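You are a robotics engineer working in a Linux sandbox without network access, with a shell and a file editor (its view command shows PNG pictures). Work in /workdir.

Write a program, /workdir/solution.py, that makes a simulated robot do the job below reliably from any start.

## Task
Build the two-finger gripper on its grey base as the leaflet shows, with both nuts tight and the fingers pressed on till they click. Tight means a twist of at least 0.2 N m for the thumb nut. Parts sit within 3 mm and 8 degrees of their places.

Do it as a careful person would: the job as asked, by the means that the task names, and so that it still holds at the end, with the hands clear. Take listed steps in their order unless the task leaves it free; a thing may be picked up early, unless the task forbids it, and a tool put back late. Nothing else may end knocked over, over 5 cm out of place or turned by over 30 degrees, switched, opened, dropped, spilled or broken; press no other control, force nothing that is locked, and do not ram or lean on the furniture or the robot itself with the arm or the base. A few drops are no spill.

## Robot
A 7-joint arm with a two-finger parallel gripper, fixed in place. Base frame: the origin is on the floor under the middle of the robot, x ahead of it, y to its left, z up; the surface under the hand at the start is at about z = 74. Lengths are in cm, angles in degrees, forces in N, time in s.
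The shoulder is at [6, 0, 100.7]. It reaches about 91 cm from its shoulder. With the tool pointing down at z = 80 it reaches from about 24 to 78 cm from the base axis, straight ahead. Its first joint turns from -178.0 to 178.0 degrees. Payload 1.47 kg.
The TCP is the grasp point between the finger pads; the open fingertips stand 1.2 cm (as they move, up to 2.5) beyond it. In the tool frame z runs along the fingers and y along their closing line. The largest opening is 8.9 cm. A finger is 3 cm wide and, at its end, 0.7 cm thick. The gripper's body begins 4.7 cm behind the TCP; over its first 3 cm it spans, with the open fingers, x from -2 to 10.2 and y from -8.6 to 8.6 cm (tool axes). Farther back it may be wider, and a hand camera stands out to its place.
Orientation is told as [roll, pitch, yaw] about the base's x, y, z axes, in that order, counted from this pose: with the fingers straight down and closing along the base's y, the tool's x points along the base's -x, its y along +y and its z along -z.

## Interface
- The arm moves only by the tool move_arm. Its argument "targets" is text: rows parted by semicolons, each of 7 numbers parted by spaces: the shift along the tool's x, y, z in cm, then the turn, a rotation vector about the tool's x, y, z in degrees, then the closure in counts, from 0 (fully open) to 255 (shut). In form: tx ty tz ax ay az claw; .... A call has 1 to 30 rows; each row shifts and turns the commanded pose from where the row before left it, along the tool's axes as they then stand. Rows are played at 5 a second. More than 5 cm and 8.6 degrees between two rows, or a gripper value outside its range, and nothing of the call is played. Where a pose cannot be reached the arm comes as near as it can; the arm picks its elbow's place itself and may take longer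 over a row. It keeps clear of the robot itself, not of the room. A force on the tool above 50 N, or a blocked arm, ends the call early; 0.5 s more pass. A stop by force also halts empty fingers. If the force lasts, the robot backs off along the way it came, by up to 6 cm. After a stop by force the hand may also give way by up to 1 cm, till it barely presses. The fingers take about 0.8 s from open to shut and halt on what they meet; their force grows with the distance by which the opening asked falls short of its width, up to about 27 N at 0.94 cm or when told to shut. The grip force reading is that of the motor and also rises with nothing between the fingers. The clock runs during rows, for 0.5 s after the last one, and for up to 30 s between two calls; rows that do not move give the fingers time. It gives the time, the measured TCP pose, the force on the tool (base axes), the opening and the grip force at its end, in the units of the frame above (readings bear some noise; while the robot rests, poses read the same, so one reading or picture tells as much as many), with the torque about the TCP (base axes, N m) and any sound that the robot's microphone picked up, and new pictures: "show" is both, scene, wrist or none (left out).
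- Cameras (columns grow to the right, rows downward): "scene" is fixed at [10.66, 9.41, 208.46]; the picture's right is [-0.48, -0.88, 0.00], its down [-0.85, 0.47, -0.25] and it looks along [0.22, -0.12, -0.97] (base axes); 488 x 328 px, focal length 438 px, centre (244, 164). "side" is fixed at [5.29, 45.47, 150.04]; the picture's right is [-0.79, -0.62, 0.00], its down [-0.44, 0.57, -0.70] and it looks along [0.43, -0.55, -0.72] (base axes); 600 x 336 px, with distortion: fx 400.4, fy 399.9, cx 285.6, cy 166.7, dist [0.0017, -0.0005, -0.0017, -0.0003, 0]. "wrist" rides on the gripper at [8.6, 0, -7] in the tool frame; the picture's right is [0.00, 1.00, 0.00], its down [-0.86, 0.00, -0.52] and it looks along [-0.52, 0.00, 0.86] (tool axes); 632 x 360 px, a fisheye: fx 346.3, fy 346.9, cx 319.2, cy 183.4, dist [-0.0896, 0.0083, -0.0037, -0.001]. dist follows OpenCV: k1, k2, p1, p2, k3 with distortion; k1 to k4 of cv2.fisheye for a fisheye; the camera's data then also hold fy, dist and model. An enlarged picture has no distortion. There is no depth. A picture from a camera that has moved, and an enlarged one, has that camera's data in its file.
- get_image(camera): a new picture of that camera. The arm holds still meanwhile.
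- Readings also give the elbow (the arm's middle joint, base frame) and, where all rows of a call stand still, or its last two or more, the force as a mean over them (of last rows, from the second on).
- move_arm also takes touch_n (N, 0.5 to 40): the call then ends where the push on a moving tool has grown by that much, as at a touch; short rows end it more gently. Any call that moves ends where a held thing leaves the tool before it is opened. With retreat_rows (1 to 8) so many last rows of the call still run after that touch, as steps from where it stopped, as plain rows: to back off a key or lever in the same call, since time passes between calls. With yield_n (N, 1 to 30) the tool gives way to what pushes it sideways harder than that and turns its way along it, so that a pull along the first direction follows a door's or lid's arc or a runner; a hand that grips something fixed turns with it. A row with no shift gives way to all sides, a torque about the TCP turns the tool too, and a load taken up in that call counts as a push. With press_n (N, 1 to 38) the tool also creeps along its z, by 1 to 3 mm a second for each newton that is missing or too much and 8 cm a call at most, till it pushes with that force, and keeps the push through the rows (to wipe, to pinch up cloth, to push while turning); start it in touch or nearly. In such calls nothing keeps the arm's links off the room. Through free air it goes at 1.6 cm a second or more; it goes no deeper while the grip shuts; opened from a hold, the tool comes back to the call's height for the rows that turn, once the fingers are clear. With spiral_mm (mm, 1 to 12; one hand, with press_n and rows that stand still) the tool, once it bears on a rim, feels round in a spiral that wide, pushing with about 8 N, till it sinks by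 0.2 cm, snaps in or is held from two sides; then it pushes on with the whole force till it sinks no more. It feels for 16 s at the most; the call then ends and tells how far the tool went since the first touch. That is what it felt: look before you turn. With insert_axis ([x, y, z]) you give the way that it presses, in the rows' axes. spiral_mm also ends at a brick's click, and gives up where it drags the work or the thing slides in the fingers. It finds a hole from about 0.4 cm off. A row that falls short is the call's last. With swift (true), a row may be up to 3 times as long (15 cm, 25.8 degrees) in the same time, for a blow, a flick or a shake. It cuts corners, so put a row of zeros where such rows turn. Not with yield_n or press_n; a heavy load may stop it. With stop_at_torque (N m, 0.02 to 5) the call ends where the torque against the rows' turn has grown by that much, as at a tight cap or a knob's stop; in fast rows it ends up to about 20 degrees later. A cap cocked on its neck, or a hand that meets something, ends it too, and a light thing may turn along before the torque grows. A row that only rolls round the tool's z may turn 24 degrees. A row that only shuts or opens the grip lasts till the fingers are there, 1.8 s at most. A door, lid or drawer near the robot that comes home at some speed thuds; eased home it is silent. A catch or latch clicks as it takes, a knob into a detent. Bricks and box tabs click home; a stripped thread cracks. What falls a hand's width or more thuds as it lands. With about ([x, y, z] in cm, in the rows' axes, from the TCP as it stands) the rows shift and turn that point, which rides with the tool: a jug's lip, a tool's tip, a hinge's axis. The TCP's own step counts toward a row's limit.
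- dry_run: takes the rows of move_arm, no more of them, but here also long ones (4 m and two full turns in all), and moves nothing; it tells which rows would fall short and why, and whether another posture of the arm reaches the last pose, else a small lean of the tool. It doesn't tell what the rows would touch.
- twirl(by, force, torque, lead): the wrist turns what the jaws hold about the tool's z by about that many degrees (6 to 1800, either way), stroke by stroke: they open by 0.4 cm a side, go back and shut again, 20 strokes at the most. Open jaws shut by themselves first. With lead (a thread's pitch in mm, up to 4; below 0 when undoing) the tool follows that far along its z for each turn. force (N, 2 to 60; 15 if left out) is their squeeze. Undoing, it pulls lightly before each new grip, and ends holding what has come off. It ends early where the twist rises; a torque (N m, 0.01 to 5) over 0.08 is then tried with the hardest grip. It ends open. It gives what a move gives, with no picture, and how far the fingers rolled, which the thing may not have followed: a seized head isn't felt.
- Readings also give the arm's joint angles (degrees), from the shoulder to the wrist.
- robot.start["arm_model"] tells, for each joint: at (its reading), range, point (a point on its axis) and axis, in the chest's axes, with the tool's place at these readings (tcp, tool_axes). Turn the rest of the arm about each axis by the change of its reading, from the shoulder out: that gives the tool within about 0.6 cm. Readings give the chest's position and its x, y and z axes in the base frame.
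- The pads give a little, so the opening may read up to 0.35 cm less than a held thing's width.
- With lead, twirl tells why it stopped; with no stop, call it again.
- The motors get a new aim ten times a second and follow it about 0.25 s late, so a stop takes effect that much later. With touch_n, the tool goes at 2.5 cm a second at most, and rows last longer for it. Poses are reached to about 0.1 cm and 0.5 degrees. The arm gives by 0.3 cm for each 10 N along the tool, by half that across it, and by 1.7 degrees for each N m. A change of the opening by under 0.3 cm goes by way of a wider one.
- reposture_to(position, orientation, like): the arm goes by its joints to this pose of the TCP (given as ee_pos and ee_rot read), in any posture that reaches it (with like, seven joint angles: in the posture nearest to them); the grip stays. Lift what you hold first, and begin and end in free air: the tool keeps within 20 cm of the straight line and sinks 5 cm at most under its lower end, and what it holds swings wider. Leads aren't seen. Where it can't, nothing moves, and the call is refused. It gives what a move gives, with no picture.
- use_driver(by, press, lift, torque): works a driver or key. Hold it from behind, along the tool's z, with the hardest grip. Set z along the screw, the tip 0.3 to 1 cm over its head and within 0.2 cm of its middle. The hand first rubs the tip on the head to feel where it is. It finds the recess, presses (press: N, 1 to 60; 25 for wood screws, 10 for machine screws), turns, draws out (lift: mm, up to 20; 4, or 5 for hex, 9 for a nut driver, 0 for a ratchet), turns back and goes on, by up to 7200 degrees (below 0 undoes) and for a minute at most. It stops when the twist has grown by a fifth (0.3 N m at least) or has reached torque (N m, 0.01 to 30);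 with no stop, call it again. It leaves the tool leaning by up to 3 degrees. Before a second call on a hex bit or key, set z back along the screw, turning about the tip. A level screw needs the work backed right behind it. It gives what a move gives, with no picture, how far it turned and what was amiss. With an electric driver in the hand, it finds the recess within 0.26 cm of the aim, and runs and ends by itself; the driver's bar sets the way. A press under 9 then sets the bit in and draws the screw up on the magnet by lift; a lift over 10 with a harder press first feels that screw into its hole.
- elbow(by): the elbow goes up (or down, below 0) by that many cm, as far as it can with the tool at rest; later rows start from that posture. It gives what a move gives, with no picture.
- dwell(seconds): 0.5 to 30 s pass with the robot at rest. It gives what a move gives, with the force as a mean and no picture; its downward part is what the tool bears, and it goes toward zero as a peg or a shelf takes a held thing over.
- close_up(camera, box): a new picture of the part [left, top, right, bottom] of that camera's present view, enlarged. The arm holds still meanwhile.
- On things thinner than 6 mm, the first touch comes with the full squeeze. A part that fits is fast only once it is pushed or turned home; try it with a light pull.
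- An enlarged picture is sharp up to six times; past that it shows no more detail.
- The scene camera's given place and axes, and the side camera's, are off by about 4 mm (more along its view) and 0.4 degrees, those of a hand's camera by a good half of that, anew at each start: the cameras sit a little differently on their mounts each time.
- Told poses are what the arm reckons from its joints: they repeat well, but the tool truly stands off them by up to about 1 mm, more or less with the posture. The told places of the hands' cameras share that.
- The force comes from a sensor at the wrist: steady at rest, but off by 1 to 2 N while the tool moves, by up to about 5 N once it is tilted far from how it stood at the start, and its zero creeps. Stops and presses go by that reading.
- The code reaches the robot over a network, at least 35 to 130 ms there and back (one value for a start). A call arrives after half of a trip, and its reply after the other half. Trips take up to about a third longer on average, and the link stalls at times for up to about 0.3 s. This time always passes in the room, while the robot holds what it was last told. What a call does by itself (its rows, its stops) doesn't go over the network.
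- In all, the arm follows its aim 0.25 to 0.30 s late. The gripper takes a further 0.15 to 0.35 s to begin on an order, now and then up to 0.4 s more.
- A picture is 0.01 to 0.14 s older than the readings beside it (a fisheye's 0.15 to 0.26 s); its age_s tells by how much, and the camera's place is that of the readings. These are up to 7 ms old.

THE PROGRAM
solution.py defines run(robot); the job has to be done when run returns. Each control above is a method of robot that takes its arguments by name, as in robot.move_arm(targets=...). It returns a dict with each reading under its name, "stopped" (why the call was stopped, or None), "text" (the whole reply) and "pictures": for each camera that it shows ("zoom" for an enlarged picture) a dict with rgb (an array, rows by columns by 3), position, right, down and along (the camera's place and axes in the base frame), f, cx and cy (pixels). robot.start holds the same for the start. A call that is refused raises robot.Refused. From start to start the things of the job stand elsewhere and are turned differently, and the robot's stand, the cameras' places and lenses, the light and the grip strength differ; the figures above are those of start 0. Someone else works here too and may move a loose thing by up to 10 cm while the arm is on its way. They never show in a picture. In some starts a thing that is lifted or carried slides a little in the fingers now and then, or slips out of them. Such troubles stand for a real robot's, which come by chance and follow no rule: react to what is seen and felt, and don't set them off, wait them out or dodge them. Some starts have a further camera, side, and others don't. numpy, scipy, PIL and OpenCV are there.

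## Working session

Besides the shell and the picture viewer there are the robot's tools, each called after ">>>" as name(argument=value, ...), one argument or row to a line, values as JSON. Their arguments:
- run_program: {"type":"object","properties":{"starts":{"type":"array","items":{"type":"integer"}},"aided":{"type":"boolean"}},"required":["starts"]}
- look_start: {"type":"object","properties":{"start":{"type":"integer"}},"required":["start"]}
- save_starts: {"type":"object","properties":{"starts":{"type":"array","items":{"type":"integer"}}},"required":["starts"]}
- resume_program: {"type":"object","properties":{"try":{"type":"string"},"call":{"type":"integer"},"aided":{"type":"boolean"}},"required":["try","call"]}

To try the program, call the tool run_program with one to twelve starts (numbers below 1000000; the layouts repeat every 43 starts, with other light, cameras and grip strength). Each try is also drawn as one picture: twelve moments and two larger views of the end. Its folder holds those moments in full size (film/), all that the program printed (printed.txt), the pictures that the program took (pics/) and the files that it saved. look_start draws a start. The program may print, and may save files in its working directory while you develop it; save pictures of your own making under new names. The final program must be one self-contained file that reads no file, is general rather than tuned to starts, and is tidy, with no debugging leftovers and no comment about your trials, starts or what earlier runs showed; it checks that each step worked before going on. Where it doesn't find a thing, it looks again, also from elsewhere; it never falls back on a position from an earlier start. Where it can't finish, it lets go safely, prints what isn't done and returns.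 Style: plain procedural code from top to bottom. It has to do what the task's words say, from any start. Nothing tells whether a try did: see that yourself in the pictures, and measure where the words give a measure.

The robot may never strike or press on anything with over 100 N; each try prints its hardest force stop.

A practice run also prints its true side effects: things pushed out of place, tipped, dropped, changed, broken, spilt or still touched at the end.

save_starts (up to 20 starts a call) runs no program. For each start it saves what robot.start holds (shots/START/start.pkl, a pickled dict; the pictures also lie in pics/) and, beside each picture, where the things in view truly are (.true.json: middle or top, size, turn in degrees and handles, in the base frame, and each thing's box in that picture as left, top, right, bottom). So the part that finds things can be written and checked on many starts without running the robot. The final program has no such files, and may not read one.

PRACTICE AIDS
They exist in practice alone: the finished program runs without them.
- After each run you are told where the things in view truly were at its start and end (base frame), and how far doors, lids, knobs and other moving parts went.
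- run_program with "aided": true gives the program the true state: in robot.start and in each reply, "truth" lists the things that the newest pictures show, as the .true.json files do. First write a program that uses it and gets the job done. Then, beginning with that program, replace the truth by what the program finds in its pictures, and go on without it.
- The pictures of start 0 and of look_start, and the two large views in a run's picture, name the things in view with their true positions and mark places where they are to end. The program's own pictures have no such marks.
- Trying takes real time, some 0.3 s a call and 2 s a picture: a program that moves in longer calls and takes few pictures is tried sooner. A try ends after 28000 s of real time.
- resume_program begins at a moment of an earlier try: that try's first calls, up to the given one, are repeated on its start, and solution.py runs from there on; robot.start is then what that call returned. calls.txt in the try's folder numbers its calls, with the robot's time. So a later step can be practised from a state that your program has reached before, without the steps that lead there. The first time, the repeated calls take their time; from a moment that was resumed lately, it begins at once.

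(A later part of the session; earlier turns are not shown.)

```bash
cd /workdir; cat src/00_head.py src/05_const.py src/10_geometry.py src/15_models.py
```

```text
"""Builds the two-finger gripper kit on its base, in the leaflet's order.

Every part is found by fitting a model of its edges to pictures from the wrist camera.
Lengths are in cm, angles in degrees, forces in N.
"""
import cv2
import numpy as np
from numpy.linalg import inv, norm
from scipy import ndimage
from scipy.optimize import least_squares
from scipy.spatial import ConvexHull
from scipy.spatial.transform import Rotation

DOWN = np.diag([-1.0, 1.0, -1.0])
SHOULDER = np.array([6.0, 0.0, 100.7])
HAND_LENGTH, WRIST_OFFSET, LONGEST_STRETCH = 24.7, 7.6, 64.2
OPEN = 8.88
TABLE_HEIGHT, STAND_HEIGHT, CELL = 74.0, 1.2, 0.25
STUD, POST = 5.6, -0.548

# Boxes (low corner, high corner) round one finger, from the middle of its pad's end, and round the hand's body.
FINGER = [((-1.5, 0, -2.1), (1.5, 0.7, 0)), ((-1.5, 0, -4.3), (1.5, 1.2, -2.1)),
          ((-1.7, 0, -5.2), (1.7, 1.7, -4.3)), ((-1.7, 0, -7.5), (1.7, 4.2, -5.2))]
BODY = [((-2.2, -5.5, -8), (2.2, 5.5, -4.7)), ((2.2, -3.5, -11), (10.4, 3.5, -4.7)),
        ((-5, -7, -20), (5, 7, -8)), ((-7, -7, -30), (7, 7, -20))]

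# Colours as log(red / green), log(blue / green).
TABLE, GREY, GOLD, RED, BLUE, BLACK = range(6)
TABLE_TINT = (-0.25, -0.19)
CHROMA = [(TABLE, -0.36, -0.24), (GREY, 0.02, -0.04), (GOLD, 0.2, -0.8), (GOLD, 0.45, -1.1), (GOLD, 0.0, -0.9),
          (RED, 1.1, 0.0), (BLUE, -0.45, 0.7)]
COLOUR = dict(base=GREY, spacer=GREY, motor=GREY, case=GREY, roller=GREY, pinion=GOLD, slide=GREY, cover=BLUE,
              nut=GOLD, finger=GOLD, sleeve=RED)
# The turn about its upright after which a thing looks the same; 0 for round things.
PERIOD = dict(base=180, spacer=0, motor=90, case=180, roller=0, pinion=90, slide=360, cover=180,
              nut=0, finger=360, sleeve=180)

COUNT = dict(spacer=2, motor=1, case=1, roller=2, pinion=1, slide=2, cover=1, nut=2, finger=2, sleeve=2)

# Where each kind of part belongs on the base (its twin sits half a turn round), in the leaflet's order:
# x, y, z, the height at which it meets the first thing on its way down, and the part that carries it.
SEATS = dict(spacer=(-STUD, 0, 0.95, 8.0, None), motor=(0, 0, 0.95, 1.65, None), case=(0, 0, 4.65, 8.0, None),
             roller=(-STUD, 0, 5.15, 8.0, None), pinion=(0, 0, 5.15, 6.45, "motor"),
             slide=(-1.257, 1.68, 5.15, 8.0, "pinion"), cover=(0, 0, 6.45, 8.35, None), nut=(-STUD, 0, 6.85, 8.0, None),
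             finger=(-1.257 + POST, 0.958, 7.0, 8.35, "slide"), sleeve=(-1.257 + POST, -0.007, 11.17, 13.2, "finger"))

# Grips on an upright part: x, y, the fingertips' height, the hand's turns, the width gripped, how much wider
# the fingers open for it, the most that the hand may lean sideways, and whether the part can be built in from it.
ANY, ACROSS, ALONG = range(0, 360, 15), (0, 180), (90, 270)
GRIPS = dict(
    spacer=[(0, 0, 2.0, ANY, 1.6, 1.3, 0, True)],
    motor=[(0, 0, 1.6, ACROSS + ALONG, 4.22, 1.3, 0, True)],
    case=[(x, 0, 0.35, ACROSS, 5.66, 1.3, 6, True) for x in (0, -1.5, 1.5)]
    + [(0, y, 0.75, ACROSS, 0.34, 1.3, 22, False) for y in (-2.66, 2.66)],
    roller=[(0, 0, 0.2, ANY, 1.86, 1.3, 0, True)],
    pinion=[(0, 0, 1.28, ANY, 1.7, 1.3, 0, True)],
    slide=[(POST - 0.6, 0.25, 1.9, ACROSS, 0.81, 1.3, 0, True), (0, 0.25, 0.2, ALONG, 7.35, 1.3, 0, False)]
    + [(x, 0.03, 0.2, ACROSS, 1.41, 1.3, 0, False) for x in (-1.5, 1.5)],
    cover=[(x, 0, -0.25, ACROSS, 5.71, 1.3, 0, True) for x in (0, -1.2, 1.2)]
    + [(x, 0, -0.8, ACROSS, 5.71, 1.3, 3, False) for x in (0, -1.2, 1.2)]
    + [(0, y, -0.25, ACROSS, 0.385, 0.38, 16, False) for y in (-2.66, 2.66)],
    nut=[(0, 0, 1.0, ANY, 2.55, 1.3, 0, True)],
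    finger=[(0, -0.965, 1.85, ACROSS, 1.61, 1.3, 0, True), (0, -0.6, 1.85, ALONG, 0.8, 1.3, 0, True)],
    sleeve=[(0, 0, 0.8, ACROSS, 2.3, 1.3, 0, True), (0, 0, 0.8, ALONG, 1.5, 1.3, 0, True)])

# The sides on which a fallen part may come to lie, and the grips on it then: x, y, z, the hand's turns, the width.
LEFT, RIGHT, FRONT, BACK, TOP = (-1, 0, 0), (1, 0, 0), (0, -1, 0), (0, 1, 0), (0, 0, 1)
SIDES = dict(spacer=[RIGHT], motor=[RIGHT], case=[], roller=[RIGHT], pinion=[RIGHT, TOP], slide=[FRONT, BACK],
             cover=[], nut=[RIGHT, TOP], finger=[LEFT, RIGHT, FRONT, BACK], sleeve=[RIGHT, BACK, TOP])
FALLEN_GRIPS = dict(spacer=[(0, 0, 2.3, ANY, 1.6)], motor=[(0, 0, 2.0, ACROSS + ALONG, 4.22)],
                    roller=[(0, 0, 0.6, ANY, 1.86)], pinion=[(0, 0, 0.8, ANY, 2.75)],
                    slide=[(0, 0.25, 0.7, ALONG, 7.35)], nut=[(0, 0, 1.9, ANY, 2.55)],
                    finger=[(0, -0.965, 4.3, ACROSS, 1.61), (0, -0.965, 4.3, ALONG, 0.8)],
                    sleeve=[(0, 0, 1.5, ACROSS, 2.3), (0, 0, 1.5, ALONG, 1.5)])
PITCHES, ROLLS = (0, 7, 14, 22, 30, 38), (0, -3, 3, -6, 6, -10, 10, -16, 16, -22, 22)
LEAST_PITCH, MOST_PITCH = -30, 65
THREAD_LENGTH, TIGHT = 0.8, 0.2

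state = {}
random = np.random.default_rng(0)


class Trouble(Exception):
    """A step has failed."""


# ---------------------------------------------------------------- poses

def pose(position=(0, 0, 0), rotation=None):
    T = np.eye(4)
    T[:3, 3] = position
    if rotation is not None:
        T[:3, :3] = rotation
    return T


def turn(x=0.0, y=0.0, z=0.0):
    return Rotation.from_rotvec([x, y, z], degrees=True).as_matrix()


def flat(x, y, z, yaw=0.0):
    return pose((x, y, z), turn(z=yaw))


def raised(T, by):
    return pose((0, 0, by)) @ T


def apply(T, points):
    return np.asarray(points, float) @ T[:3, :3].T + T[:3, 3]


def wrap(angle, period=360.0):
    return (angle + period / 2) % period - period / 2


def yaw_of(T):
    return np.degrees(np.arctan2(T[1, 0] - T[0, 1], T[0, 0] + T[1, 1]))


def tilt_of(T):
    return np.degrees(np.arccos(np.clip(T[2, 2], -1, 1)))


def rotvec(R):
    return Rotation.from_matrix(R[:3, :3]).as_rotvec(degrees=True)


def nudge(T, step, pivot):
    """T shifted by step[:3] and turned by step[3:] (degrees) about the point pivot."""
    R = turn(*step[3:])
    return pose(pivot + step[:3] - R @ pivot, R) @ T


def grid(xs, ys):
    return np.array([(x, y) for x in xs for y in ys], float)


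# ---------------------------------------------------------------- meshes

def box_corners(box):
    return np.array([(box[i][0], box[j][1], box[k][2]) for i, j, k in np.ndindex(2, 2, 2)])


def circle(r, x=0.0, y=0.0, n=28):
    a = np.arange(n) * 2 * np.pi / n
    r = r / np.cos(np.pi / n)
    return np.c_[x + r * np.cos(a), y + r * np.sin(a)]


def oblong(w, h, cut=0.0, x=0.0, y=0.0):
    quarter = [(w / 2, h / 2 - cut), (w / 2 - cut, h / 2)] if cut else [(w / 2, h / 2)]
    half = quarter + [(-a, b) for a, b in quarter[::-1]]
    return np.array(half + [(-a, -b) for a, b in half]) + (x, y)


def mirrored(right, x=0.0):
    return np.array(list(right) + [(-a, b) for a, b in right[::-1]]) + (x, 0)


def inset(outline, by):
    along = np.roll(outline, -1, 0) - outline
    after = along[:, ::-1] * (-1, 1) / norm(along, axis=1)[:, None]
    before = np.roll(after, 1, 0)
    return outline + by * (after + before) / (1 + (after * before).sum(1))[:, None]


def prism(outline, z0, z1, bevel=0.0, holes=(), hole_bevel=0.0):
    """Faces (each a list of loops) of an upright prism whose upper edges are bevelled."""
    faces, bottom, top = [], [], []
    for loop, cut in [(outline, bevel)] + [(h[::-1], hole_bevel) for h in holes]:
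        levels = [(z0, 0), (z1 - cut, 0), (z1, cut)] if cut else [(z0, 0), (z1, 0)]
        rings = [np.c_[inset(loop, by), np.full(len(loop), z)] for z, by in levels]
        for a, b in zip(rings, rings[1:]):
            faces += [[np.array([a[i - 1], a[i], b[i], b[i - 1]])] for i in range(len(loop))]
        bottom.append(rings[0][::-1])
        top.append(rings[-1])
    return faces + [bottom, top]


def mesh(spacing, *solids):
    """Face data for hiding, a box round each solid, and edge points with their two faces' normals."""
    normals, corners, starts, ends, owner, boxes, edges = [], [], [], [], [], [], {}
    for number, solid in enumerate(solids):
        first = len(starts)
        for loops in solid:
            n = np.cross(loops[0], np.roll(loops[0], -1, 0)).sum(0)
            n = n / norm(n)
            for loop in loops:
                for a, b in zip(loop, np.roll(loop, -1, 0)):
                    starts.append(a)
                    ends.append(b)
                    owner.append(len(normals))
                    edges.setdefault((number, *sorted([tuple(a), tuple(b)])), []).append(n)
            normals.append(n)
            corners.append(loops[0][0])
        boxes.append((np.min(starts[first:], 0), np.max(starts[first:], 0)))
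    samples = []
    for (_, a, b), (n1, n2) in edges.items():
        a, b = np.array(a), np.array(b)
        length = norm(b - a)
        count = max(1, int(length / spacing))
        for t in (np.arange(count) + 0.5) / count:
            samples.append([*(a + t * (b - a)), *((b - a) / length), *n1, *n2, length / count / spacing])
    s = np.array(samples)
    low, high = np.min(starts, 0), np.max(starts, 0)
    return dict(normals=np.array(normals), corners=np.array(corners), starts=np.array(starts),
                ends=np.array(ends), owner=np.array(owner), boxes=boxes, low=low, high=high,
                middle=(low + high) / 2, radius=norm(high - low) / 2, templates={},
                points=s[:, :3], along=s[:, 3:6], n1=s[:, 6:9], n2=s[:, 9:12], share=s[:, 12])


def hidden(points, eye, shape, T):
    """Which of the points the shape at pose T hides from the eye."""
    inverse = inv(T)
    eye = apply(inverse, eye)
    rays = apply(inverse, points) - eye
    with np.errstate(divide="ignore", invalid="ignore"):
        t = np.sort([(shape["low"] - eye) / rays, (shape["high"] - eye) / rays], 0)
    near = np.flatnonzero((t[0].max(1) < t[1].min(1)) & (t[0].max(1) < 1) & (t[1].min(1) > 0))
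    result = np.zeros(len(points), bool)
    height = ((shape["corners"] - eye) * shape["normals"]).sum(1)
    front = height < 0
    if not len(near) or not front.any():
        return result
    rays = rays[near]
    axes = np.linalg.svd((shape["middle"] - eye)[None])[2]
    use = front[shape["owner"]]
    p, a, b = [((v @ axes[1:].T) / (v @ axes[0])[:, None]).astype(np.float32)
               for v in (rays, shape["starts"][use] - eye, shape["ends"][use] - eye)]
    slope = (b[:, 0] - a[:, 0]) / (b[:, 1] - a[:, 1] + 1e-12)
    cross = ((a[:, 1] > p[:, 1:]) != (b[:, 1] > p[:, 1:])) & (p[:, :1] < a[:, 0] + (p[:, 1:] - a[:, 1]) * slope)
    first = np.flatnonzero(np.diff(shape["owner"][use], prepend=-1))
    inside = np.logical_xor.reduceat(cross, first, axis=1)
    behind = rays @ shape["normals"][front].T < height[front] - 0.01
    result[near] = (inside & behind).any(1)
    return result


# ---------------------------------------------------------------- the kit

def make_shapes():
    """The things' shapes, each standing on its own origin."""
    sides, quarters = (-1, 1), grid((-1, 1), (-1, 1))
    stud_holes = [circle(0.425, STUD * s) for s in sides]
    tooth = np.array([0.946 - 0.154j, 1.156 - 0.149j, 1.403 - 0.053j])
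    gear = (np.exp(1j * np.pi / 6 * np.arange(12))[:, None] * np.r_[tooth, tooth[::-1].conj()]).ravel()
    rack = [((k + 0.5) * np.pi / 5 + x, y) for k in range(6)
            for x, y in ((-0.222, -0.232), (-0.06, -0.68), (0.06, -0.68), (0.222, -0.232))]
    base = [prism(oblong(15.58, 8.38, 0.79), 0, 0.95, 0, [circle(0.46, *q * (6.42, 3.0)) for q in quarters]),
            prism(oblong(5.2, 5.2, 0.39), 0.95, 1.65, 0, [oblong(4.3, 4.3, 0.2)]),
            *[prism(circle(0.397, STUD * s, 0, 20), 0.95, 8.0, 0.065) for s in sides]]

    def case(z):
        return [prism(oblong(14.04, 4.98), z, z + 0.5, 0, [circle(0.785)] + stud_holes),
                *[prism(oblong(14.04, 0.34, 0, 0, 2.66 * s), z, z + 1.79) for s in sides]]

    def cover(z):
        slots = [oblong(6.6, 1.08, 0, 0, 1.93 * s) for s in sides]
        return [prism(oblong(14.0, 5.71, 0.2), z, z + 0.4, 0, [circle(0.886)] + stud_holes + slots)]

    return dict(
        base=mesh(0.2, *base), case=mesh(0.2, *case(0)), cover=mesh(0.2, *cover(0)),
        base_to_case=mesh(0.2, *base, *case(SEATS["case"][2])),
        base_to_cover=mesh(0.2, *base, *case(SEATS["case"][2]), *cover(SEATS["cover"][2])),
        spacer=mesh(0.1, prism(circle(0.8), 0, 3.7, 0.05, [circle(0.43)], 0.1)),
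        motor=mesh(0.1, prism(oblong(4.22, 4.22, 0.4), 0, 0.64), prism(oblong(4.21, 4.21, 0.54), 0.64, 2.75),
                   prism(oblong(4.22, 4.22, 0.4), 2.75, 3.55, 0.06),
                   *[prism(circle(0.234, *q * 1.555, 16), 3.55, 3.552, 0, [circle(0.136, *q * 1.555, 12)])
                     for q in quarters],
                   prism(circle(0.6), 3.55, 4.0), prism(oblong(0.8, 0.8), 4.0, 5.49, 0.1)),
        roller=mesh(0.1, prism(circle(0.93), 0, 1.19, 0.05, [circle(0.43)], 0.1)),
        pinion=mesh(0.1, prism(np.c_[gear.real, gear.imag], 0, 1.14),
                    prism(circle(0.85), 1.14, 2.29, 0.1, [oblong(0.846, 0.846)])),
        slide=mesh(0.1, prism(mirrored(rack + [(rack[-1][0], 0.73)]), 0, 1.11),
                   prism(mirrored([(0.795, -0.175), (0.795, 0.73)], POST), 1.11, 1.78),
                   prism(mirrored([(0.404, -0.156), (0.6, 0.655)], POST), 1.78, 3.2, 0.105)),
        nut=mesh(0.1, prism(circle(0.88), 0, 1.2), prism(circle(1.26), 1.2, 2.4, 0, [circle(0.43)], 0.065)),
        finger=mesh(0.1, prism(mirrored([(0.4, -1.77), (0.955, 0.05), (0.955, 1.716)]), 0, 1.61, 0,
                               [mirrored([(0.412, 0.542), (0.641, 1.403)])]),
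                    prism(mirrored([(0.4, -1.77), (0.4, -0.16)]), 1.61, 6.2, 0.12)),
        sleeve=mesh(0.1, prism(oblong(1.5, 2.3, 0.15), 0, 2.39, 0.15), prism(oblong(0.86, 1.67), -0.002, 0)))


SHAPES = make_shapes()


def settled(kind, side):
    """The pose in which a part comes to rest at height 0 after falling on that side."""
    boxes = np.array(SHAPES[kind]["boxes"])
    centre = np.average(boxes.mean(1), 0, np.prod(boxes[:, 1] - boxes[:, 0], 1))
    faces = ConvexHull(SHAPES[kind]["starts"]).equations
    for _ in range(5):
        face = faces[np.argmin(faces[:, :3] @ side / (faces @ np.r_[centre, 1]))]
        side = face[:3]
    return pose((0, 0, -face[3]), Rotation.align_vectors([(0, 0, -1)], [side])[0].as_matrix())
```

```bash
cd /workdir; cat src/20_arm.py src/30_vision.py
```

```text
# ---------------------------------------------------------------- moving the arm

def note(reply):
    rotation = Rotation.from_euler("xyz", reply["ee_rot"], degrees=True).as_matrix() @ DOWN
    state.update(tool=pose(reply["ee_pos"], rotation), joints=reply["joint angles"], width=reply["width"],
                 twist=reply["ft_torque"][2], heard=state.get("heard", "") + str(reply.get("heard", "")))
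    return reply


def facing(yaw, pitch=0.0, roll=0.0):
    """The tool's axes: pitch leans the fingers to the camera's side, roll to the side of its y."""
    return turn(z=yaw) @ DOWN @ turn(y=pitch) @ turn(x=-roll)


def bearing(point):
    return np.degrees(np.arctan2(point[1] - SHOULDER[1], point[0] - SHOULDER[0]))


def wrist_place(T):
    return T[:3, 3] - HAND_LENGTH * T[:3, 2]


def wrist_roll(T):
    """About what the last joint reads at the tool pose T, with the elbow up."""
    return wrap(bearing(wrist_place(T)) + 180 - yaw_of(T[:3, :3] @ DOWN))


def stretch(T):
    """The distance from shoulder to wrist that the tool pose T calls for."""
    v = wrist_place(T) - SHOULDER
    along = v @ T[:3, 2]
    return np.hypot(along, norm(v - along * T[:3, 2]) - WRIST_OFFSET)


def fingertips(width):
    """How far beyond the TCP the fingers end at this opening."""
    return np.sqrt(5.5 ** 2 - (width / 2 - 0.9) ** 2) - 2.96


def hand_boxes(width):
    """The hand's boxes in the tool frame, each as its eight corners."""
    tip = np.array([0, width / 2, fingertips(width)])
    boxes = [(np.array(box) + tip) * (1, side, 1) for box in FINGER for side in (-1, 1)] + BODY
    return np.array([box_corners(box) for box in boxes])


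def play(rows, **options):
    for first in range(0, len(rows), 30):
        text = "; ".join(" ".join(f"{v:.4f}" for v in row) + f" {state['claw']}" for row in rows[first:first + 30])
        reply = note(state["robot"].move_arm(targets=text, **options))
        if reply["stopped"]:
            break
    return reply


def go(goal, step=3.0, **options):
    """In a straight line to the tool pose goal. Returns the last reply."""
    start = state["aim"]
    shift, by = goal[:3, 3] - start[:3, 3], rotvec(inv(start) @ goal)
    count = int(max(1, np.ceil(norm(shift) / step), np.ceil(norm(by) / 6)))
    rows = [[*(shift / count @ start[:3, :3] @ turn(*by * i / count)), *by / count] for i in range(count)]
    reply = play(rows + [[0] * 6] * 2, **options)
    state["aim"] = pose(state["tool"][:3, 3], goal[:3, :3]) if reply["stopped"] else goal
    return reply


def arm_pose(joints):
    """The tool pose at these joint angles."""
    model, T = state["arm"], state["chest"]
    for angle, zero, point, axis in zip(joints, model["at"], model["point"], model["axis"]):
        R = turn(*np.multiply(axis, angle - zero))
        T = T @ pose(point - R @ point, R)
    return T @ pose(model["tcp"], np.transpose(model["tool_axes"]))


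def posture_for(T):
    """Joint angles that give the tool pose with the elbow up."""
    def errors(joints):
        there = arm_pose(joints)
        return np.r_[there[:3, 3] - T[:3, 3], 0.3 * rotvec(inv(there) @ T), 0.01 * joints[2], 0.003 * joints[4]]

    return least_squares(errors, [bearing(wrist_place(T)), 10, 0, 110, 0, 70, wrist_roll(T)], max_nfev=25).x


def travel(goal, detours=2):
    """By the joints to a tool pose in free air, by higher stops where need be. Tells whether the tool got there."""
    posture = posture_for(goal)
    path = [arm_pose(joints) for joints in np.linspace(state["joints"], posture, 11)]
    if detours and not is_clear(path):
        stop = above(pose((path[0] + path[-1])[:3, 3] / 2, path[5][:3, :3]), 3)
        return travel(stop, detours - 1) and travel(goal, detours - 1)
    angles = Rotation.from_matrix(goal[:3, :3] @ DOWN).as_euler("xyz", degrees=True)
    try:
        reply = note(state["robot"].reposture_to(position=goal[:3, 3].tolist(), orientation=angles.tolist(),
                                                 like=posture.tolist()))
    except state["robot"].Refused:
        return False
    arrived = not reply["stopped"] and norm(state["tool"][:3, 3] - goal[:3, 3]) < 1
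    state["aim"] = goal if arrived else state["tool"]
    return arrived


def claw_for(width):
    return int(np.clip(round((OPEN - width) / 0.035), 0, 255))


def set_opening(width):
    state["claw"] = claw_for(width)
    play([[0] * 6] * 2)


# ---------------------------------------------------------------- seeing

def told_camera(picture):
    axes = np.c_[picture["right"], picture["down"], picture["along"]]
    return pose(picture["position"], Rotation.from_matrix(axes).as_matrix())


def project(view, points):
    p = apply(inv(view["camera"]), points)
    return view["f"] * p[..., :2] / np.maximum(p[..., 2:], 0.5) + view["centre"]


def pixel_values(image, pixels):
    """The image's values at the pixels, those of its border for pixels outside."""
    column = np.clip(pixels[..., 0] + 0.5, 0, image.shape[-1] - 1).astype(int)
    return image[np.clip(pixels[..., 1] + 0.5, 0, image.shape[-2] - 1).astype(int), column]


def colour_classes(rgb):
    """Each pixel's colour class, after taking out the cast that the table shows."""
    smooth = np.log(cv2.GaussianBlur(rgb.astype(np.float32), (0, 0), 1.2) + 5)
    red, blue = smooth[..., 0] - smooth[..., 1], smooth[..., 2] - smooth[..., 1]
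    dark = smooth.max(2) < np.median(smooth[..., 1]) - 1.3
    greenish = (red < -0.08) & (abs(blue - TABLE_TINT[1]) < 0.2) & ~dark
    if greenish.mean() > 0.15:
        red += TABLE_TINT[0] - np.median(red[greenish])
        blue += TABLE_TINT[1] - np.median(blue[greenish])
    nearest = np.argmin([(red - a) ** 2 + (blue - b) ** 2 for _, a, b in CHROMA], 0)
    classes = np.array([c[0] for c in CHROMA], np.uint8)[nearest]
    classes[dark] = BLACK
    return classes


def make_view(picture, tool, width):
    """A pinhole picture with its camera, gradients, colour classes and the part that the hand leaves clear."""
    image = cv2.GaussianBlur(np.sqrt(picture["rgb"].astype(np.float32) + 12), (0, 0), 1.0)
    gx, gy = cv2.Sobel(image, -1, 1, 0) / 8, cv2.Sobel(image, -1, 0, 1) / 8
    noise = max(float(np.median(np.sqrt((gx ** 2 + gy ** 2).sum(2) / 2))), 0.012)
    view = dict(told=told_camera(picture), camera=told_camera(picture) @ state["correction"], f=picture["f"],
                centre=np.array([picture["cx"], picture["cy"]]) - 0.5, colour=colour_classes(picture["rgb"]),
                gx=np.int16(16 * gx / noise), gy=np.int16(16 * gy / noise))
    blocked = np.pad(np.zeros(np.array(image.shape[:2]) - 2, np.uint8), 1, constant_values=1)
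    for corners in hand_boxes(width)[:-len(BODY)]:
        cv2.fillConvexPoly(blocked, cv2.convexHull(project(view, apply(tool, corners)).astype(np.int32)), 1)
    view["clear"] = cv2.dilate(blocked, np.ones((7, 7))) == 0
    return view


def shoot(point, radius):
    """An enlarged view from the wrist camera of what lies within the radius of the point."""
    lens = state["lens"]
    ray = apply(inv(state["tool"] @ state["mount"]), point)
    angle = np.arctan2(norm(ray[:2]), ray[2])
    pixel = ray[:2] / (norm(ray[:2]) + 1e-9) * lens["f"] * angle * (1 + lens["dist"][0] * angle ** 2)
    size = np.array(lens["rgb"].shape[1::-1])
    half = int(np.clip(lens["f"] * np.arctan(radius / norm(ray)), 60, size.min() / 2))
    x, y = np.clip(pixel + (lens["cx"], lens["cy"]), half, size - half).astype(int).tolist()
    reply = state["robot"].close_up(camera="wrist", box=[x - half, y - half, x + half, y + half])
    return make_view(reply["pictures"]["zoom"], state["tool"], state["width"])


def visible_edges(shape, eye):
    """Indices of the shape's edge points that show from the eye (given in the shape's frame)."""
    to_eye = eye - shape["points"]
    face1, face2 = (to_eye * shape["n1"]).sum(1) > 0, (to_eye * shape["n2"]).sum(1) > 0
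    crease = (shape["n1"] * shape["n2"]).sum(1) < 0.88
    keep = np.flatnonzero((face1 != face2) | (face1 & crease))
    return keep[~hidden(shape["points"][keep], eye, shape, np.eye(4))]


def edge_points(view, shape, T, others=()):
    """Of the shape's edges in view: pixels, normals, weights, and how a nudge moves them along the normals."""
    eye = view["camera"][:3, 3]
    keep = visible_edges(shape, apply(inv(T), eye))
    keep = keep[pixel_values(view["clear"], project(view, apply(T, shape["points"][keep])))]
    for kind, at in others:
        keep = keep[~hidden(apply(T, shape["points"][keep]), eye, SHAPES[kind], at)]
    points = apply(T, shape["points"][keep])
    pixels = project(view, points)
    by_shift = np.stack([project(view, points + d) - pixels for d in np.eye(3) * 1e-3], 2) * 1e3
    along = np.einsum("nij,nj->ni", by_shift, shape["along"][keep] @ T[:3, :3].T)
    length = norm(along, axis=1) + 1e-9
    normals = along[:, ::-1] * (1, -1) / length[:, None]
    slopes = np.einsum("ni,nij->nj", normals, by_shift)
    slopes = np.c_[slopes, np.radians(np.cross(points - apply(T, shape["middle"]), slopes))]
    return pixels, normals, shape["share"][keep] * length * norm(points - eye, axis=1) / view["f"], slopes


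def edge_profiles(view, pixels, normals, reach):
    """Along each normal, pixel by pixel: the exact offsets of the picture's edges and their strengths (0 to 1)."""
    offsets = np.arange(-reach - 1, reach + 2.0)
    along = normals[:, ::-1] * (1, -1)
    gx = gy = 0
    for side in (-1.5, 0, 1.5):
        at = ((pixels + side * along)[:, None] + offsets[:, None] * normals[:, None]).astype(np.float32)
        gx = gx + cv2.remap(view["gx"], at, None, cv2.INTER_LINEAR) / 48
        gy = gy + cv2.remap(view["gy"], at, None, cv2.INTER_LINEAR) / 48
    nx, ny = normals[:, 0, None, None], normals[:, 1, None, None]
    across, lengthwise = norm(gx * nx + gy * ny, axis=2), norm(gx * ny - gy * nx, axis=2)
    left, mid, right = across[:, :-2], across[:, 1:-1], across[:, 2:]
    peak = (mid > left) & (mid >= right) & (mid > 1.7 * lengthwise[:, 1:-1])
    where = offsets[1:-1] + peak * 0.5 * (right - left) / np.maximum(2 * mid - left - right, 1e-6)
    return where, peak * mid ** 4 / (mid ** 4 + 3.5 ** 4)


def nearest_edges(where, strength, expected, sigma):
    votes = strength * np.exp(-0.5 * ((where - expected[:, None]) / sigma) ** 2)
    rows, best = np.arange(len(where)), votes.argmax(1)
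    return where[rows, best], votes[rows, best]


def best_step(slopes, weights, strength, moved, width):
    """The step that brings most edge points onto edges, by sampling ever more narrowly."""
    reach = strength.shape[1] // 2
    distance = np.minimum(ndimage.distance_transform_edt(strength < 0.5, sampling=(99, 1)), 99)
    distance[:, [0, -1]] = 99
    rows, steps = np.arange(len(slopes)), np.zeros((1, 6))
    for narrow in (1, 0.5, 0.3, 0.18, 0.1, 0.06):
        steps = np.r_[steps, steps[random.integers(len(steps), size=700)] + random.normal(0, width * narrow, (700, 6))]
        votes = np.exp(-0.5 * (distance / max(1.2, 0.1 * reach * narrow)) ** 2)
        columns = np.clip(steps @ slopes.T + reach + 0.5, 0, 2 * reach).astype(int)
        scores = votes[rows, columns] @ weights / weights.sum() - 0.004 * ((moved + steps) ** 2).sum(1)
        steps = steps[np.argsort(-scores)[:int(5 + 30 * narrow)]]
    return steps[0]


def fit(kind, T, views, spread, others=(), axes=np.eye(3)):
    """The pose, within about the spread (three shifts, three turns) of T, at which the views show the thing.

    Also returns the share of its edges that the views bear out there.
    """
    shape, basis, moved = SHAPES[kind], np.kron(np.eye(2), axes) * spread, np.zeros(6)
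    for width in (1.0, 0.3, 0, 0):
        seen = [(view, *edge_points(view, shape, T, others)) for view in views]
        seen = [s for s in seen if len(s[1]) > 5]
        if not seen:
            return T, 0.0
        weights, slopes = np.concatenate([s[3] for s in seen]), np.concatenate([s[4] for s in seen]) @ basis
        reach = int(np.clip(3 * width * np.percentile(norm(slopes, axis=1), 80), 6, 90))
        where, strength = np.concatenate([edge_profiles(*s[:3], reach) for s in seen], 1)
        step = best_step(slopes, weights, strength, moved, width) if width else np.zeros(6)
        for sigma in (2.0, 1.5, 1.2):
            offsets, votes = nearest_edges(where, strength, slopes @ step, sigma)
            pull = slopes.T * (votes * weights * 150 / max(weights.sum(), 40))
            step = np.linalg.solve(pull @ slopes + np.eye(6), pull @ offsets - moved)
        T, moved = nudge(T, basis @ step, apply(T, shape["middle"])), moved + step
    return T, votes @ weights / weights.sum()
```

```bash
cd /workdir; cat src/35_search.py src/40_finding.py
```

```text
def edge_distances(view, colour):
    """For eight directions: how many pixels away the nearest such edge is that borders on the colour."""
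    if colour not in view:
        gx, gy = np.float32(view["gx"]), np.float32(view["gy"])
        xx, yy, xy = (gx * gx).sum(2), (gy * gy).sum(2), (gx * gy).sum(2)
        angle, size = 0.5 * np.arctan2(2 * xy, xx - yy), np.sqrt(xx + yy)
        edges = cv2.Canny(np.int16(size * np.cos(angle)), np.int16(size * np.sin(angle)), 50, 80, L2gradient=True)
        edges = (edges > 0) & (cv2.dilate(np.uint8(view["colour"] == colour), np.ones((7, 7))) > 0)
        view[colour] = np.vstack([
            cv2.distanceTransform(np.uint8(~edges | (abs(wrap(angle - k * np.pi / 8, np.pi)) > 0.4)), cv2.DIST_L2, 3)
            for k in range(8)]).clip(0, 255).astype(np.uint8)
    return view[colour]


def templates(shape, directions):
    """For each direction to the eye: 60 of the edge points that show, and the edges' directions there."""
    keys, index = np.unique(np.round(3 * directions).astype(int) @ (1, 7, 49), return_inverse=True)
    for number, key in enumerate(keys):
        if key not in shape["templates"]:
            direction = np.round(3 * directions[np.argmax(index == number)])
            direction /= norm(direction)
            keep = visible_edges(shape, shape["middle"] + (25 + shape["radius"]) * direction)
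            total = np.cumsum(shape["share"][keep] * norm(np.cross(shape["along"][keep], direction), axis=1))
            keep = keep[np.searchsorted(total, (np.arange(60) + 0.5) / 60 * total[-1])]
            shape["templates"][key] = np.float32([shape["points"][keep] - shape["middle"], shape["along"][keep]])
    return np.array([shape["templates"][key] for key in keys]), index


def template_scores(kind, rotations, middles, view, tolerance):
    """For the thing at each of the middles, turned so: the sum of its edge points' matches, and their number."""
    to_camera = inv(view["camera"])
    ahead, turns = np.float32(apply(to_camera, middles)), np.float32(to_camera[:3, :3] @ rotations)
    table, index = templates(SHAPES[kind], ((-ahead / norm(ahead, axis=1)[:, None])[:, None] @ turns)[:, 0])
    turns = np.swapaxes(turns, -1, -2).copy()
    points, along = table[index, 0] @ turns + ahead[:, None], table[index, 1] @ turns
    rays = points[..., :2] / points[..., 2:]
    along = along[..., :2] - rays * along[..., 2:]
    height, width = view["clear"].shape
    pixels = np.clip(rays * view["f"] + np.float32(view["centre"] + 0.5), 0, (width - 1, height - 1)).astype(int)
    band = np.round(np.arctan2(-along[..., 0], along[..., 1]) * 8 / np.pi).astype(int) % 8
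    clear = view["clear"][pixels[..., 1], pixels[..., 0]]
    miss = edge_distances(view, COLOUR[kind])[band * height + pixels[..., 1], pixels[..., 0]]
    miss = miss * points[..., 2] / (view["f"] * tolerance)
    return (clear / (1 + miss ** 2)).sum(1), clear.sum(1)


def plausible(kind, middles, view):
    """Whether the view has each place in sight, and whether it shows the thing's colour there, amid the table's."""
    pixels = project(view, middles)
    scale = view["f"] / norm(view["camera"][:3, 3] - middles.mean(0))
    near, round_about = int(1.6 * scale) + 1, int(2 * (SHAPES[kind]["radius"] + 1.5) * scale)
    coloured = cv2.blur(np.float32(view["colour"] == COLOUR[kind]), (near, near)) > 0.08
    amid_table = cv2.blur(np.float32(view["colour"] == TABLE), (round_about, round_about)) > 0.25
    return pixel_values(view["clear"], pixels), pixel_values(coloured & amid_table, pixels)


def colour_share(kind, T, views):
    """How well the views' colours suit the thing: its own along its upper edges, the table's round it."""
    shape, inside, outside = SHAPES[kind], [], []
    for view in views:
        eye = view["camera"][:3, 3]
        keep = visible_edges(shape, apply(inv(T), eye))
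        keep = keep[np.maximum(shape["n1"][keep] @ T[2, :3], shape["n2"][keep] @ T[2, :3]) > 0.45]
        pixels = project(view, apply(T, shape["points"][keep]))
        coloured = cv2.dilate(np.uint8(view["colour"] == COLOUR[kind]), np.ones((7, 7)))
        inside += list(pixel_values(coloured, pixels)[pixel_values(view["clear"], pixels)])
        pixels, angles = project(view, apply(T, shape["starts"])), np.arange(40) * np.pi / 20
        ways = np.c_[np.cos(angles), np.sin(angles)]
        pixels = pixels[(ways @ pixels.T).argmax(1)] + ways * (3 + 0.3 * view["f"] / norm(eye - T[:3, 3]))
        outside += list((pixel_values(view["colour"], pixels) == TABLE)[pixel_values(view["clear"], pixels)])
    return np.mean(inside) * min(1, 0.4 + np.mean(outside)) if inside and outside else 0.0


def search(kind, views, rest, centre, extent, count):
    """The likeliest poses of a thing that rests as given within the extent of the centre: (score, pose), best first."""
    shape = SHAPES[kind]
    tolerance = 0.12 + 0.03 * shape["radius"]
    steps = np.arange(-extent, extent, 1.5 * tolerance)
    places = grid(steps, steps)
    places = places[norm(places, axis=1) < extent] + centre[:2]
    middles = np.c_[places, np.full(len(places), apply(rest, shape["middle"])[2])]
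    in_sight, likely = np.swapaxes([plausible(kind, middles, view) for view in views], 0, 1)
    keep = (in_sight & likely).sum(0) > 0.5 * in_sight.sum(0)
    middles, in_sight = middles[keep], in_sight[:, keep]
    arm = norm(((shape["starts"] - shape["middle"]) @ rest[:3, :3].T)[:, :2], axis=1).max()
    period = PERIOD[kind] if tilt_of(rest) % 180 < 1 else 360
    yaws = np.linspace(0, period, int(np.radians(period) * arm / (2 * tolerance)) + 1, endpoint=False)
    hits, counts = np.zeros((2, len(middles), len(yaws)))
    for view, use in zip(views, in_sight):
        for j, yaw in enumerate(yaws if use.any() else ()):
            hit, number = template_scores(kind, turn(z=yaw) @ rest[:3, :3], middles[use], view, tolerance)
            hits[use, j] += hit
            counts[use, j] += number
    scores, found = hits / np.maximum(counts + 4, 44), []
    while len(found) < count and scores.size and scores.max() > 0.3:
        i, j = np.unravel_index(scores.argmax(), scores.shape)
        T = pose(middles[i], turn(z=yaws[j]) @ rest[:3, :3]) @ pose(-shape["middle"])
        showing = [view for view, use in zip(views, in_sight) if use[i]]
        T, share = fit(kind, T, showing, [0.4, 0.4, 0.1, 0, 0, bool(period) * 60 * tolerance / arm])
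        if kind == "cover" and share > 0.3:
            aslant, better = fit(kind, T, showing, [0.3, 0.3, 0.4, 8, 3, 1], axes=T[:3, :3])
            T, share = (aslant, better) if better > share + 0.06 and tilt_of(aslant) > 2.5 else (T, share)
        found.append((share * colour_share(kind, T, showing), T))
        near = norm(middles - middles[i], axis=1) < 0.35 * shape["radius"] + 0.5
        scores[np.ix_(near, abs(wrap(yaws - yaws[j], period or 360)) < 20)] = 0
    return sorted(found, key=lambda item: -item[0])


def unexplained(view, things):
    """The view without the edges that belong to these things."""
    known = np.zeros(view["clear"].shape, np.uint8)
    for number, (kind, T) in enumerate(things):
        scale = view["f"] / norm(view["camera"][:3, 3] - T[:3, 3])
        pixels, normals = edge_points(view, SHAPES[kind], T, things[:number] + things[number + 1:])[:2]
        along = normals[:, ::-1] * (0.12 * scale, -0.12 * scale)
        cv2.polylines(known, np.int32(np.stack([pixels - along, pixels + along], 1) + 0.5), False, 1, 4)
    keep = known == 0
    return dict({key: view[key] for key in ("camera", "f", "centre", "colour")}, clear=view["clear"] & keep,
                gx=view["gx"] * keep[..., None], gy=view["gy"] * keep[..., None])


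def likely_middles(kind, views, places, count):
    """A draw from the places, favouring those round which all views show edges and the thing's colour."""
    weights = np.ones(len(places))
    for view in views:
        edges = np.float32(edge_distances(view, COLOUR[kind]).reshape(8, *view["clear"].shape).min(0) == 0)
        spread = 0.4 * SHAPES[kind]["radius"] * view["f"] / norm(view["camera"][:3, 3] - places.mean(0))
        density = cv2.GaussianBlur(np.pad(edges[1:-1, 1:-1], 1), (0, 0), spread)
        weights *= pixel_values(density, project(view, places)) + 1e-4
    return places[random.choice(len(places), count, p=weights / weights.sum())]


def hunt(kind, views, places, things):
    """The likeliest pose of a part that leans or lies anyhow at one of the places, among known things: (score, pose)."""
    shape, masked = SHAPES[kind], [unexplained(view, things) for view in views]
    middles = likely_middles(kind, masked, places, 40000)
    leans = random.normal(0, 1, (len(middles), 3)) * random.choice([15, 50, 120], (len(middles), 1)) * (1, 1, 0)
    rotations = (Rotation.from_rotvec(leans, degrees=True)
                 * Rotation.from_rotvec(random.uniform(0, 2 * np.pi, (len(middles), 1)) * (0, 0, 1)))
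    for keep, step in ((600, 0.6), (400, 0.45), (250, 0.35), (150, 0.25), (80, 0.18), (40, 0.12), (8, 0.1)):
        tolerance = step * (0.4 + 0.08 * shape["radius"])
        hits, counts = np.sum([template_scores(kind, rotations.as_matrix(), middles, view, tolerance)
                               for view in masked], 0)
        scores = (hits / (counts + 15 * len(views))).reshape(-1, 40)
        best = (40 * np.arange(len(scores)) + scores.argmax(1))[np.argsort(-scores.max(1))[:keep]]
        found = [pose(middles[i], rotations[i].as_matrix()) @ pose(-shape["middle"]) for i in best[:8]]
        moves = random.normal(0, 0.7 * step, (keep, 40, 6)) * (np.arange(40) > 0)[:, None]
        moves, parents = moves.reshape(-1, 6), np.repeat(best, 40)
        middles = middles[parents] + moves[:, :3]
        rotations = Rotation.from_rotvec(moves[:, 3:] / shape["radius"] ** 0.7) * rotations[parents]
    fits = []
    for T in found:
        T = fit(kind, T, views, [0.15] * 3 + [12 / shape["radius"]] * 3, things)[0]
        weights = [sum(edge_points(view, shape, T, others)[2].sum() for view in group)
                   for group, others in ((masked, things), (views, ()))]
        share = fit(kind, T, masked, [0.01] * 6, things)[1]
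        fits.append((share * min(1, 2.5 * weights[0] / (weights[1] + 1)), T))
    return max(fits, key=lambda item: item[0])


# ---------------------------------------------------------------- finding the things

def looking_at(point, distance, rotation):
    """The tool pose with these axes at which the wrist camera looks at the point from that far."""
    return pose(point - rotation @ apply(state["mount"], (0, 0, distance)), rotation)


def look_down(point, distance, radius=40.0, aside=0.0):
    """A view of a point on the table from high up, or None where the arm doesn't get there."""
    pitch = np.clip(0.8 * (norm((point - SHOULDER)[:2]) - 30), 0, 45)
    goal = looking_at(point, distance, facing(bearing(point) + 180 + aside, pitch))
    if stretch(goal) > LONGEST_STRETCH or risks([goal])[0] > 100 or not travel(goal):
        return None
    play([[0] * 6])
    return shoot(point, radius)


def look_round(point, distance, radius):
    views = [look_down(point, distance, radius, aside) for aside in (-55, 0, 55)]
    return [view for view in views if view]


def find_base():
    for reach, angle in grid((52, 65, 38), (20, 50, -15, 85, -50)):
        point = apply(flat(*SHOULDER[:2], TABLE_HEIGHT, angle), (reach, 0, 0))
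        view = look_down(point, 46)
        found = search("base", [view], flat(0, 0, TABLE_HEIGHT), point, 36, 4) if view else []
        if found and found[0][0] > 0.55:
            T = found[0][1]
            return T if T[:2, 1] @ T[:2, 3] > 0 else T @ flat(0, 0, 0, 180)
    raise Trouble("the grey base is nowhere to be seen")


def calibrate():
    """Views the base from several sides, for its exact place and the camera's exact seat on the hand."""
    base, marks, sightings = state["base"], SHAPES["base"]["points"][::20], []
    middle = apply(base, (0, 0, 2.5))
    for aside, pitch, distance in ((0, 30, 24), (-55, 0, 23), (-120, 5, 23), (-90, 25, 24),
                                   (0, 0, 22), (90, 25, 24), (120, 5, 23), (55, 0, 23)):
        goal = looking_at(middle, distance, facing(bearing(middle) + 180 + aside, pitch))
        if stretch(goal) < LONGEST_STRETCH and travel(goal):
            play([[0] * 6])
            view = shoot(middle, 11)
            T, share = fit("base", base, [view], [0.3, 0.3, 0.3, 0.4, 0.4, 1])
            if share > 0.5:
                sightings.append((view, project(view, apply(T, marks))))
    if len(sightings) < 3:
        raise Trouble("the base doesn't show well enough to measure it")

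    def poses(p):
        return pose(p[:3], turn(*p[3:6])), base @ flat(*p[6:])

    def errors(p):
        correction, T = poses(p)
        misses = [project(dict(view, camera=view["told"] @ correction), apply(T, marks)) - pixels
                  for view, pixels in sightings]
        return np.r_[np.ravel(misses) / np.sqrt(len(marks)), p[:6] / 0.4]

    state["correction"], state["base"] = poses(least_squares(errors, np.zeros(10), x_scale=0.1).x)


def table_level():
    return state["base"][2, 3]


def middle_of(kind, T):
    return apply(T, SHAPES[kind]["middle"])


def covers(kind, T, points, margin):
    """Which of the points lie over or under the thing."""
    corners = np.float32(apply(T, SHAPES[kind]["starts"])[:, :2])
    centre, size, angle = cv2.minAreaRect(corners)
    return (abs((points[..., :2] - centre) @ turn(z=angle)[:2, :2]) < np.array(size) / 2 + margin).all(-1)


def table_rests(kind):
    """The ways in which the part can rest on the table, upright first."""
    if kind not in state["rests"]:
        rests = [np.eye(4)] + [settled(kind, side) for side in SIDES[kind]]
        state["rests"][kind] = [raised(rest, table_level()) for rest in rests]
    return state["rests"][kind]


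def likely_rests(kind, fallen):
    stand = [flat(0, 0, table_level() + STAND_HEIGHT)] if kind == "cover" else []
    return table_rests(kind)[:None if fallen else 1] + stand


def count_loose(kind):
    return sum(thing[0] == kind for thing in state["loose"])


def count_built(kind):
    return sum(key[0] == kind for key in state["built"])


def count_lost(kind):
    return COUNT[kind] - count_loose(kind) - count_built(kind)


def identify(views, kinds, centre, extent, least_score=0.4, fallen=False):
    """Adds to the loose things the lost parts of these kinds that the views show, the surest first."""
    found = [(score - 0.05 * (tilt_of(rest) > 1), kind, T) for kind in kinds for rest in likely_rests(kind, fallen)
             for score, T in search(kind, views, rest, centre, extent, 3 + 3 * COUNT[kind])]
    for score, kind, T in sorted(found, key=lambda item: -item[0]):
        taken = [("base", state["base"])] + state["loose"]
        if score > least_score and count_lost(kind) and not any(covers(*t, middle_of(kind, T), 0.3) for t in taken):
            state["loose"].append((kind, T))


def ground_cells():
    """The ground map's cells: rows run away from the robot, columns along the studs."""
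    u, v = np.meshgrid(np.arange(-60, 60, CELL), np.arange(-40, 40, CELL))
    return apply(state["base"], np.stack([u, v, 0 * u], 2))


def map_ground(views):
    """Heights of all but the parts: small things are low, large ones rise like the leaflet, the table ends at walls."""
    cells = ground_cells()
    bare = np.zeros(cells.shape[:2], bool)
    for view in views:
        bare |= pixel_values((view["colour"] == TABLE) & view["clear"], project(view, cells))
    front = np.argmax(bare.mean(1) > 0.1) + 8
    bare[:front] = True
    large = cv2.morphologyEx(np.uint8(~bare), cv2.MORPH_OPEN, np.ones((int(12 / CELL),) * 2))
    for kind, T in [("base", state["base"])] + state["loose"]:
        bare |= covers(kind, T, cells, 0.6 if kind != "cover" else 0) & (large == 0)
    rows = np.arange(len(bare))[:, None]
    depth = CELL * (rows - np.maximum.accumulate(np.where(large, 0, rows), 0))
    state.update(ground=np.float32(np.where(bare, 0, 1.2 + 1.75 * depth)), table=bare & (rows > front))
    state["ground"][:, state["table"].mean(0) < 0.03] = 99


def overview(aside=0.0):
    """Views of the whole work area."""
    spots = [(-30, -13), (-30, 5), (-10, 5), (-10, -13), (10, -13), (10, 5), (30, 5), (30, -13)]
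    views = [look_down(apply(state["base"], (u, v, 0)), 36, aside=aside) for u, v in spots]
    return [view for view in views if view]


def survey():
    views = []
    for aside in (0, 40):
        lost = [kind for kind in COUNT if count_lost(kind)]
        if lost:
            views += overview(aside)
            identify(views, lost, state["base"][:3, 3], 55)
    map_ground(views)
    state["last place"] = state["base"][:3, 3]
```

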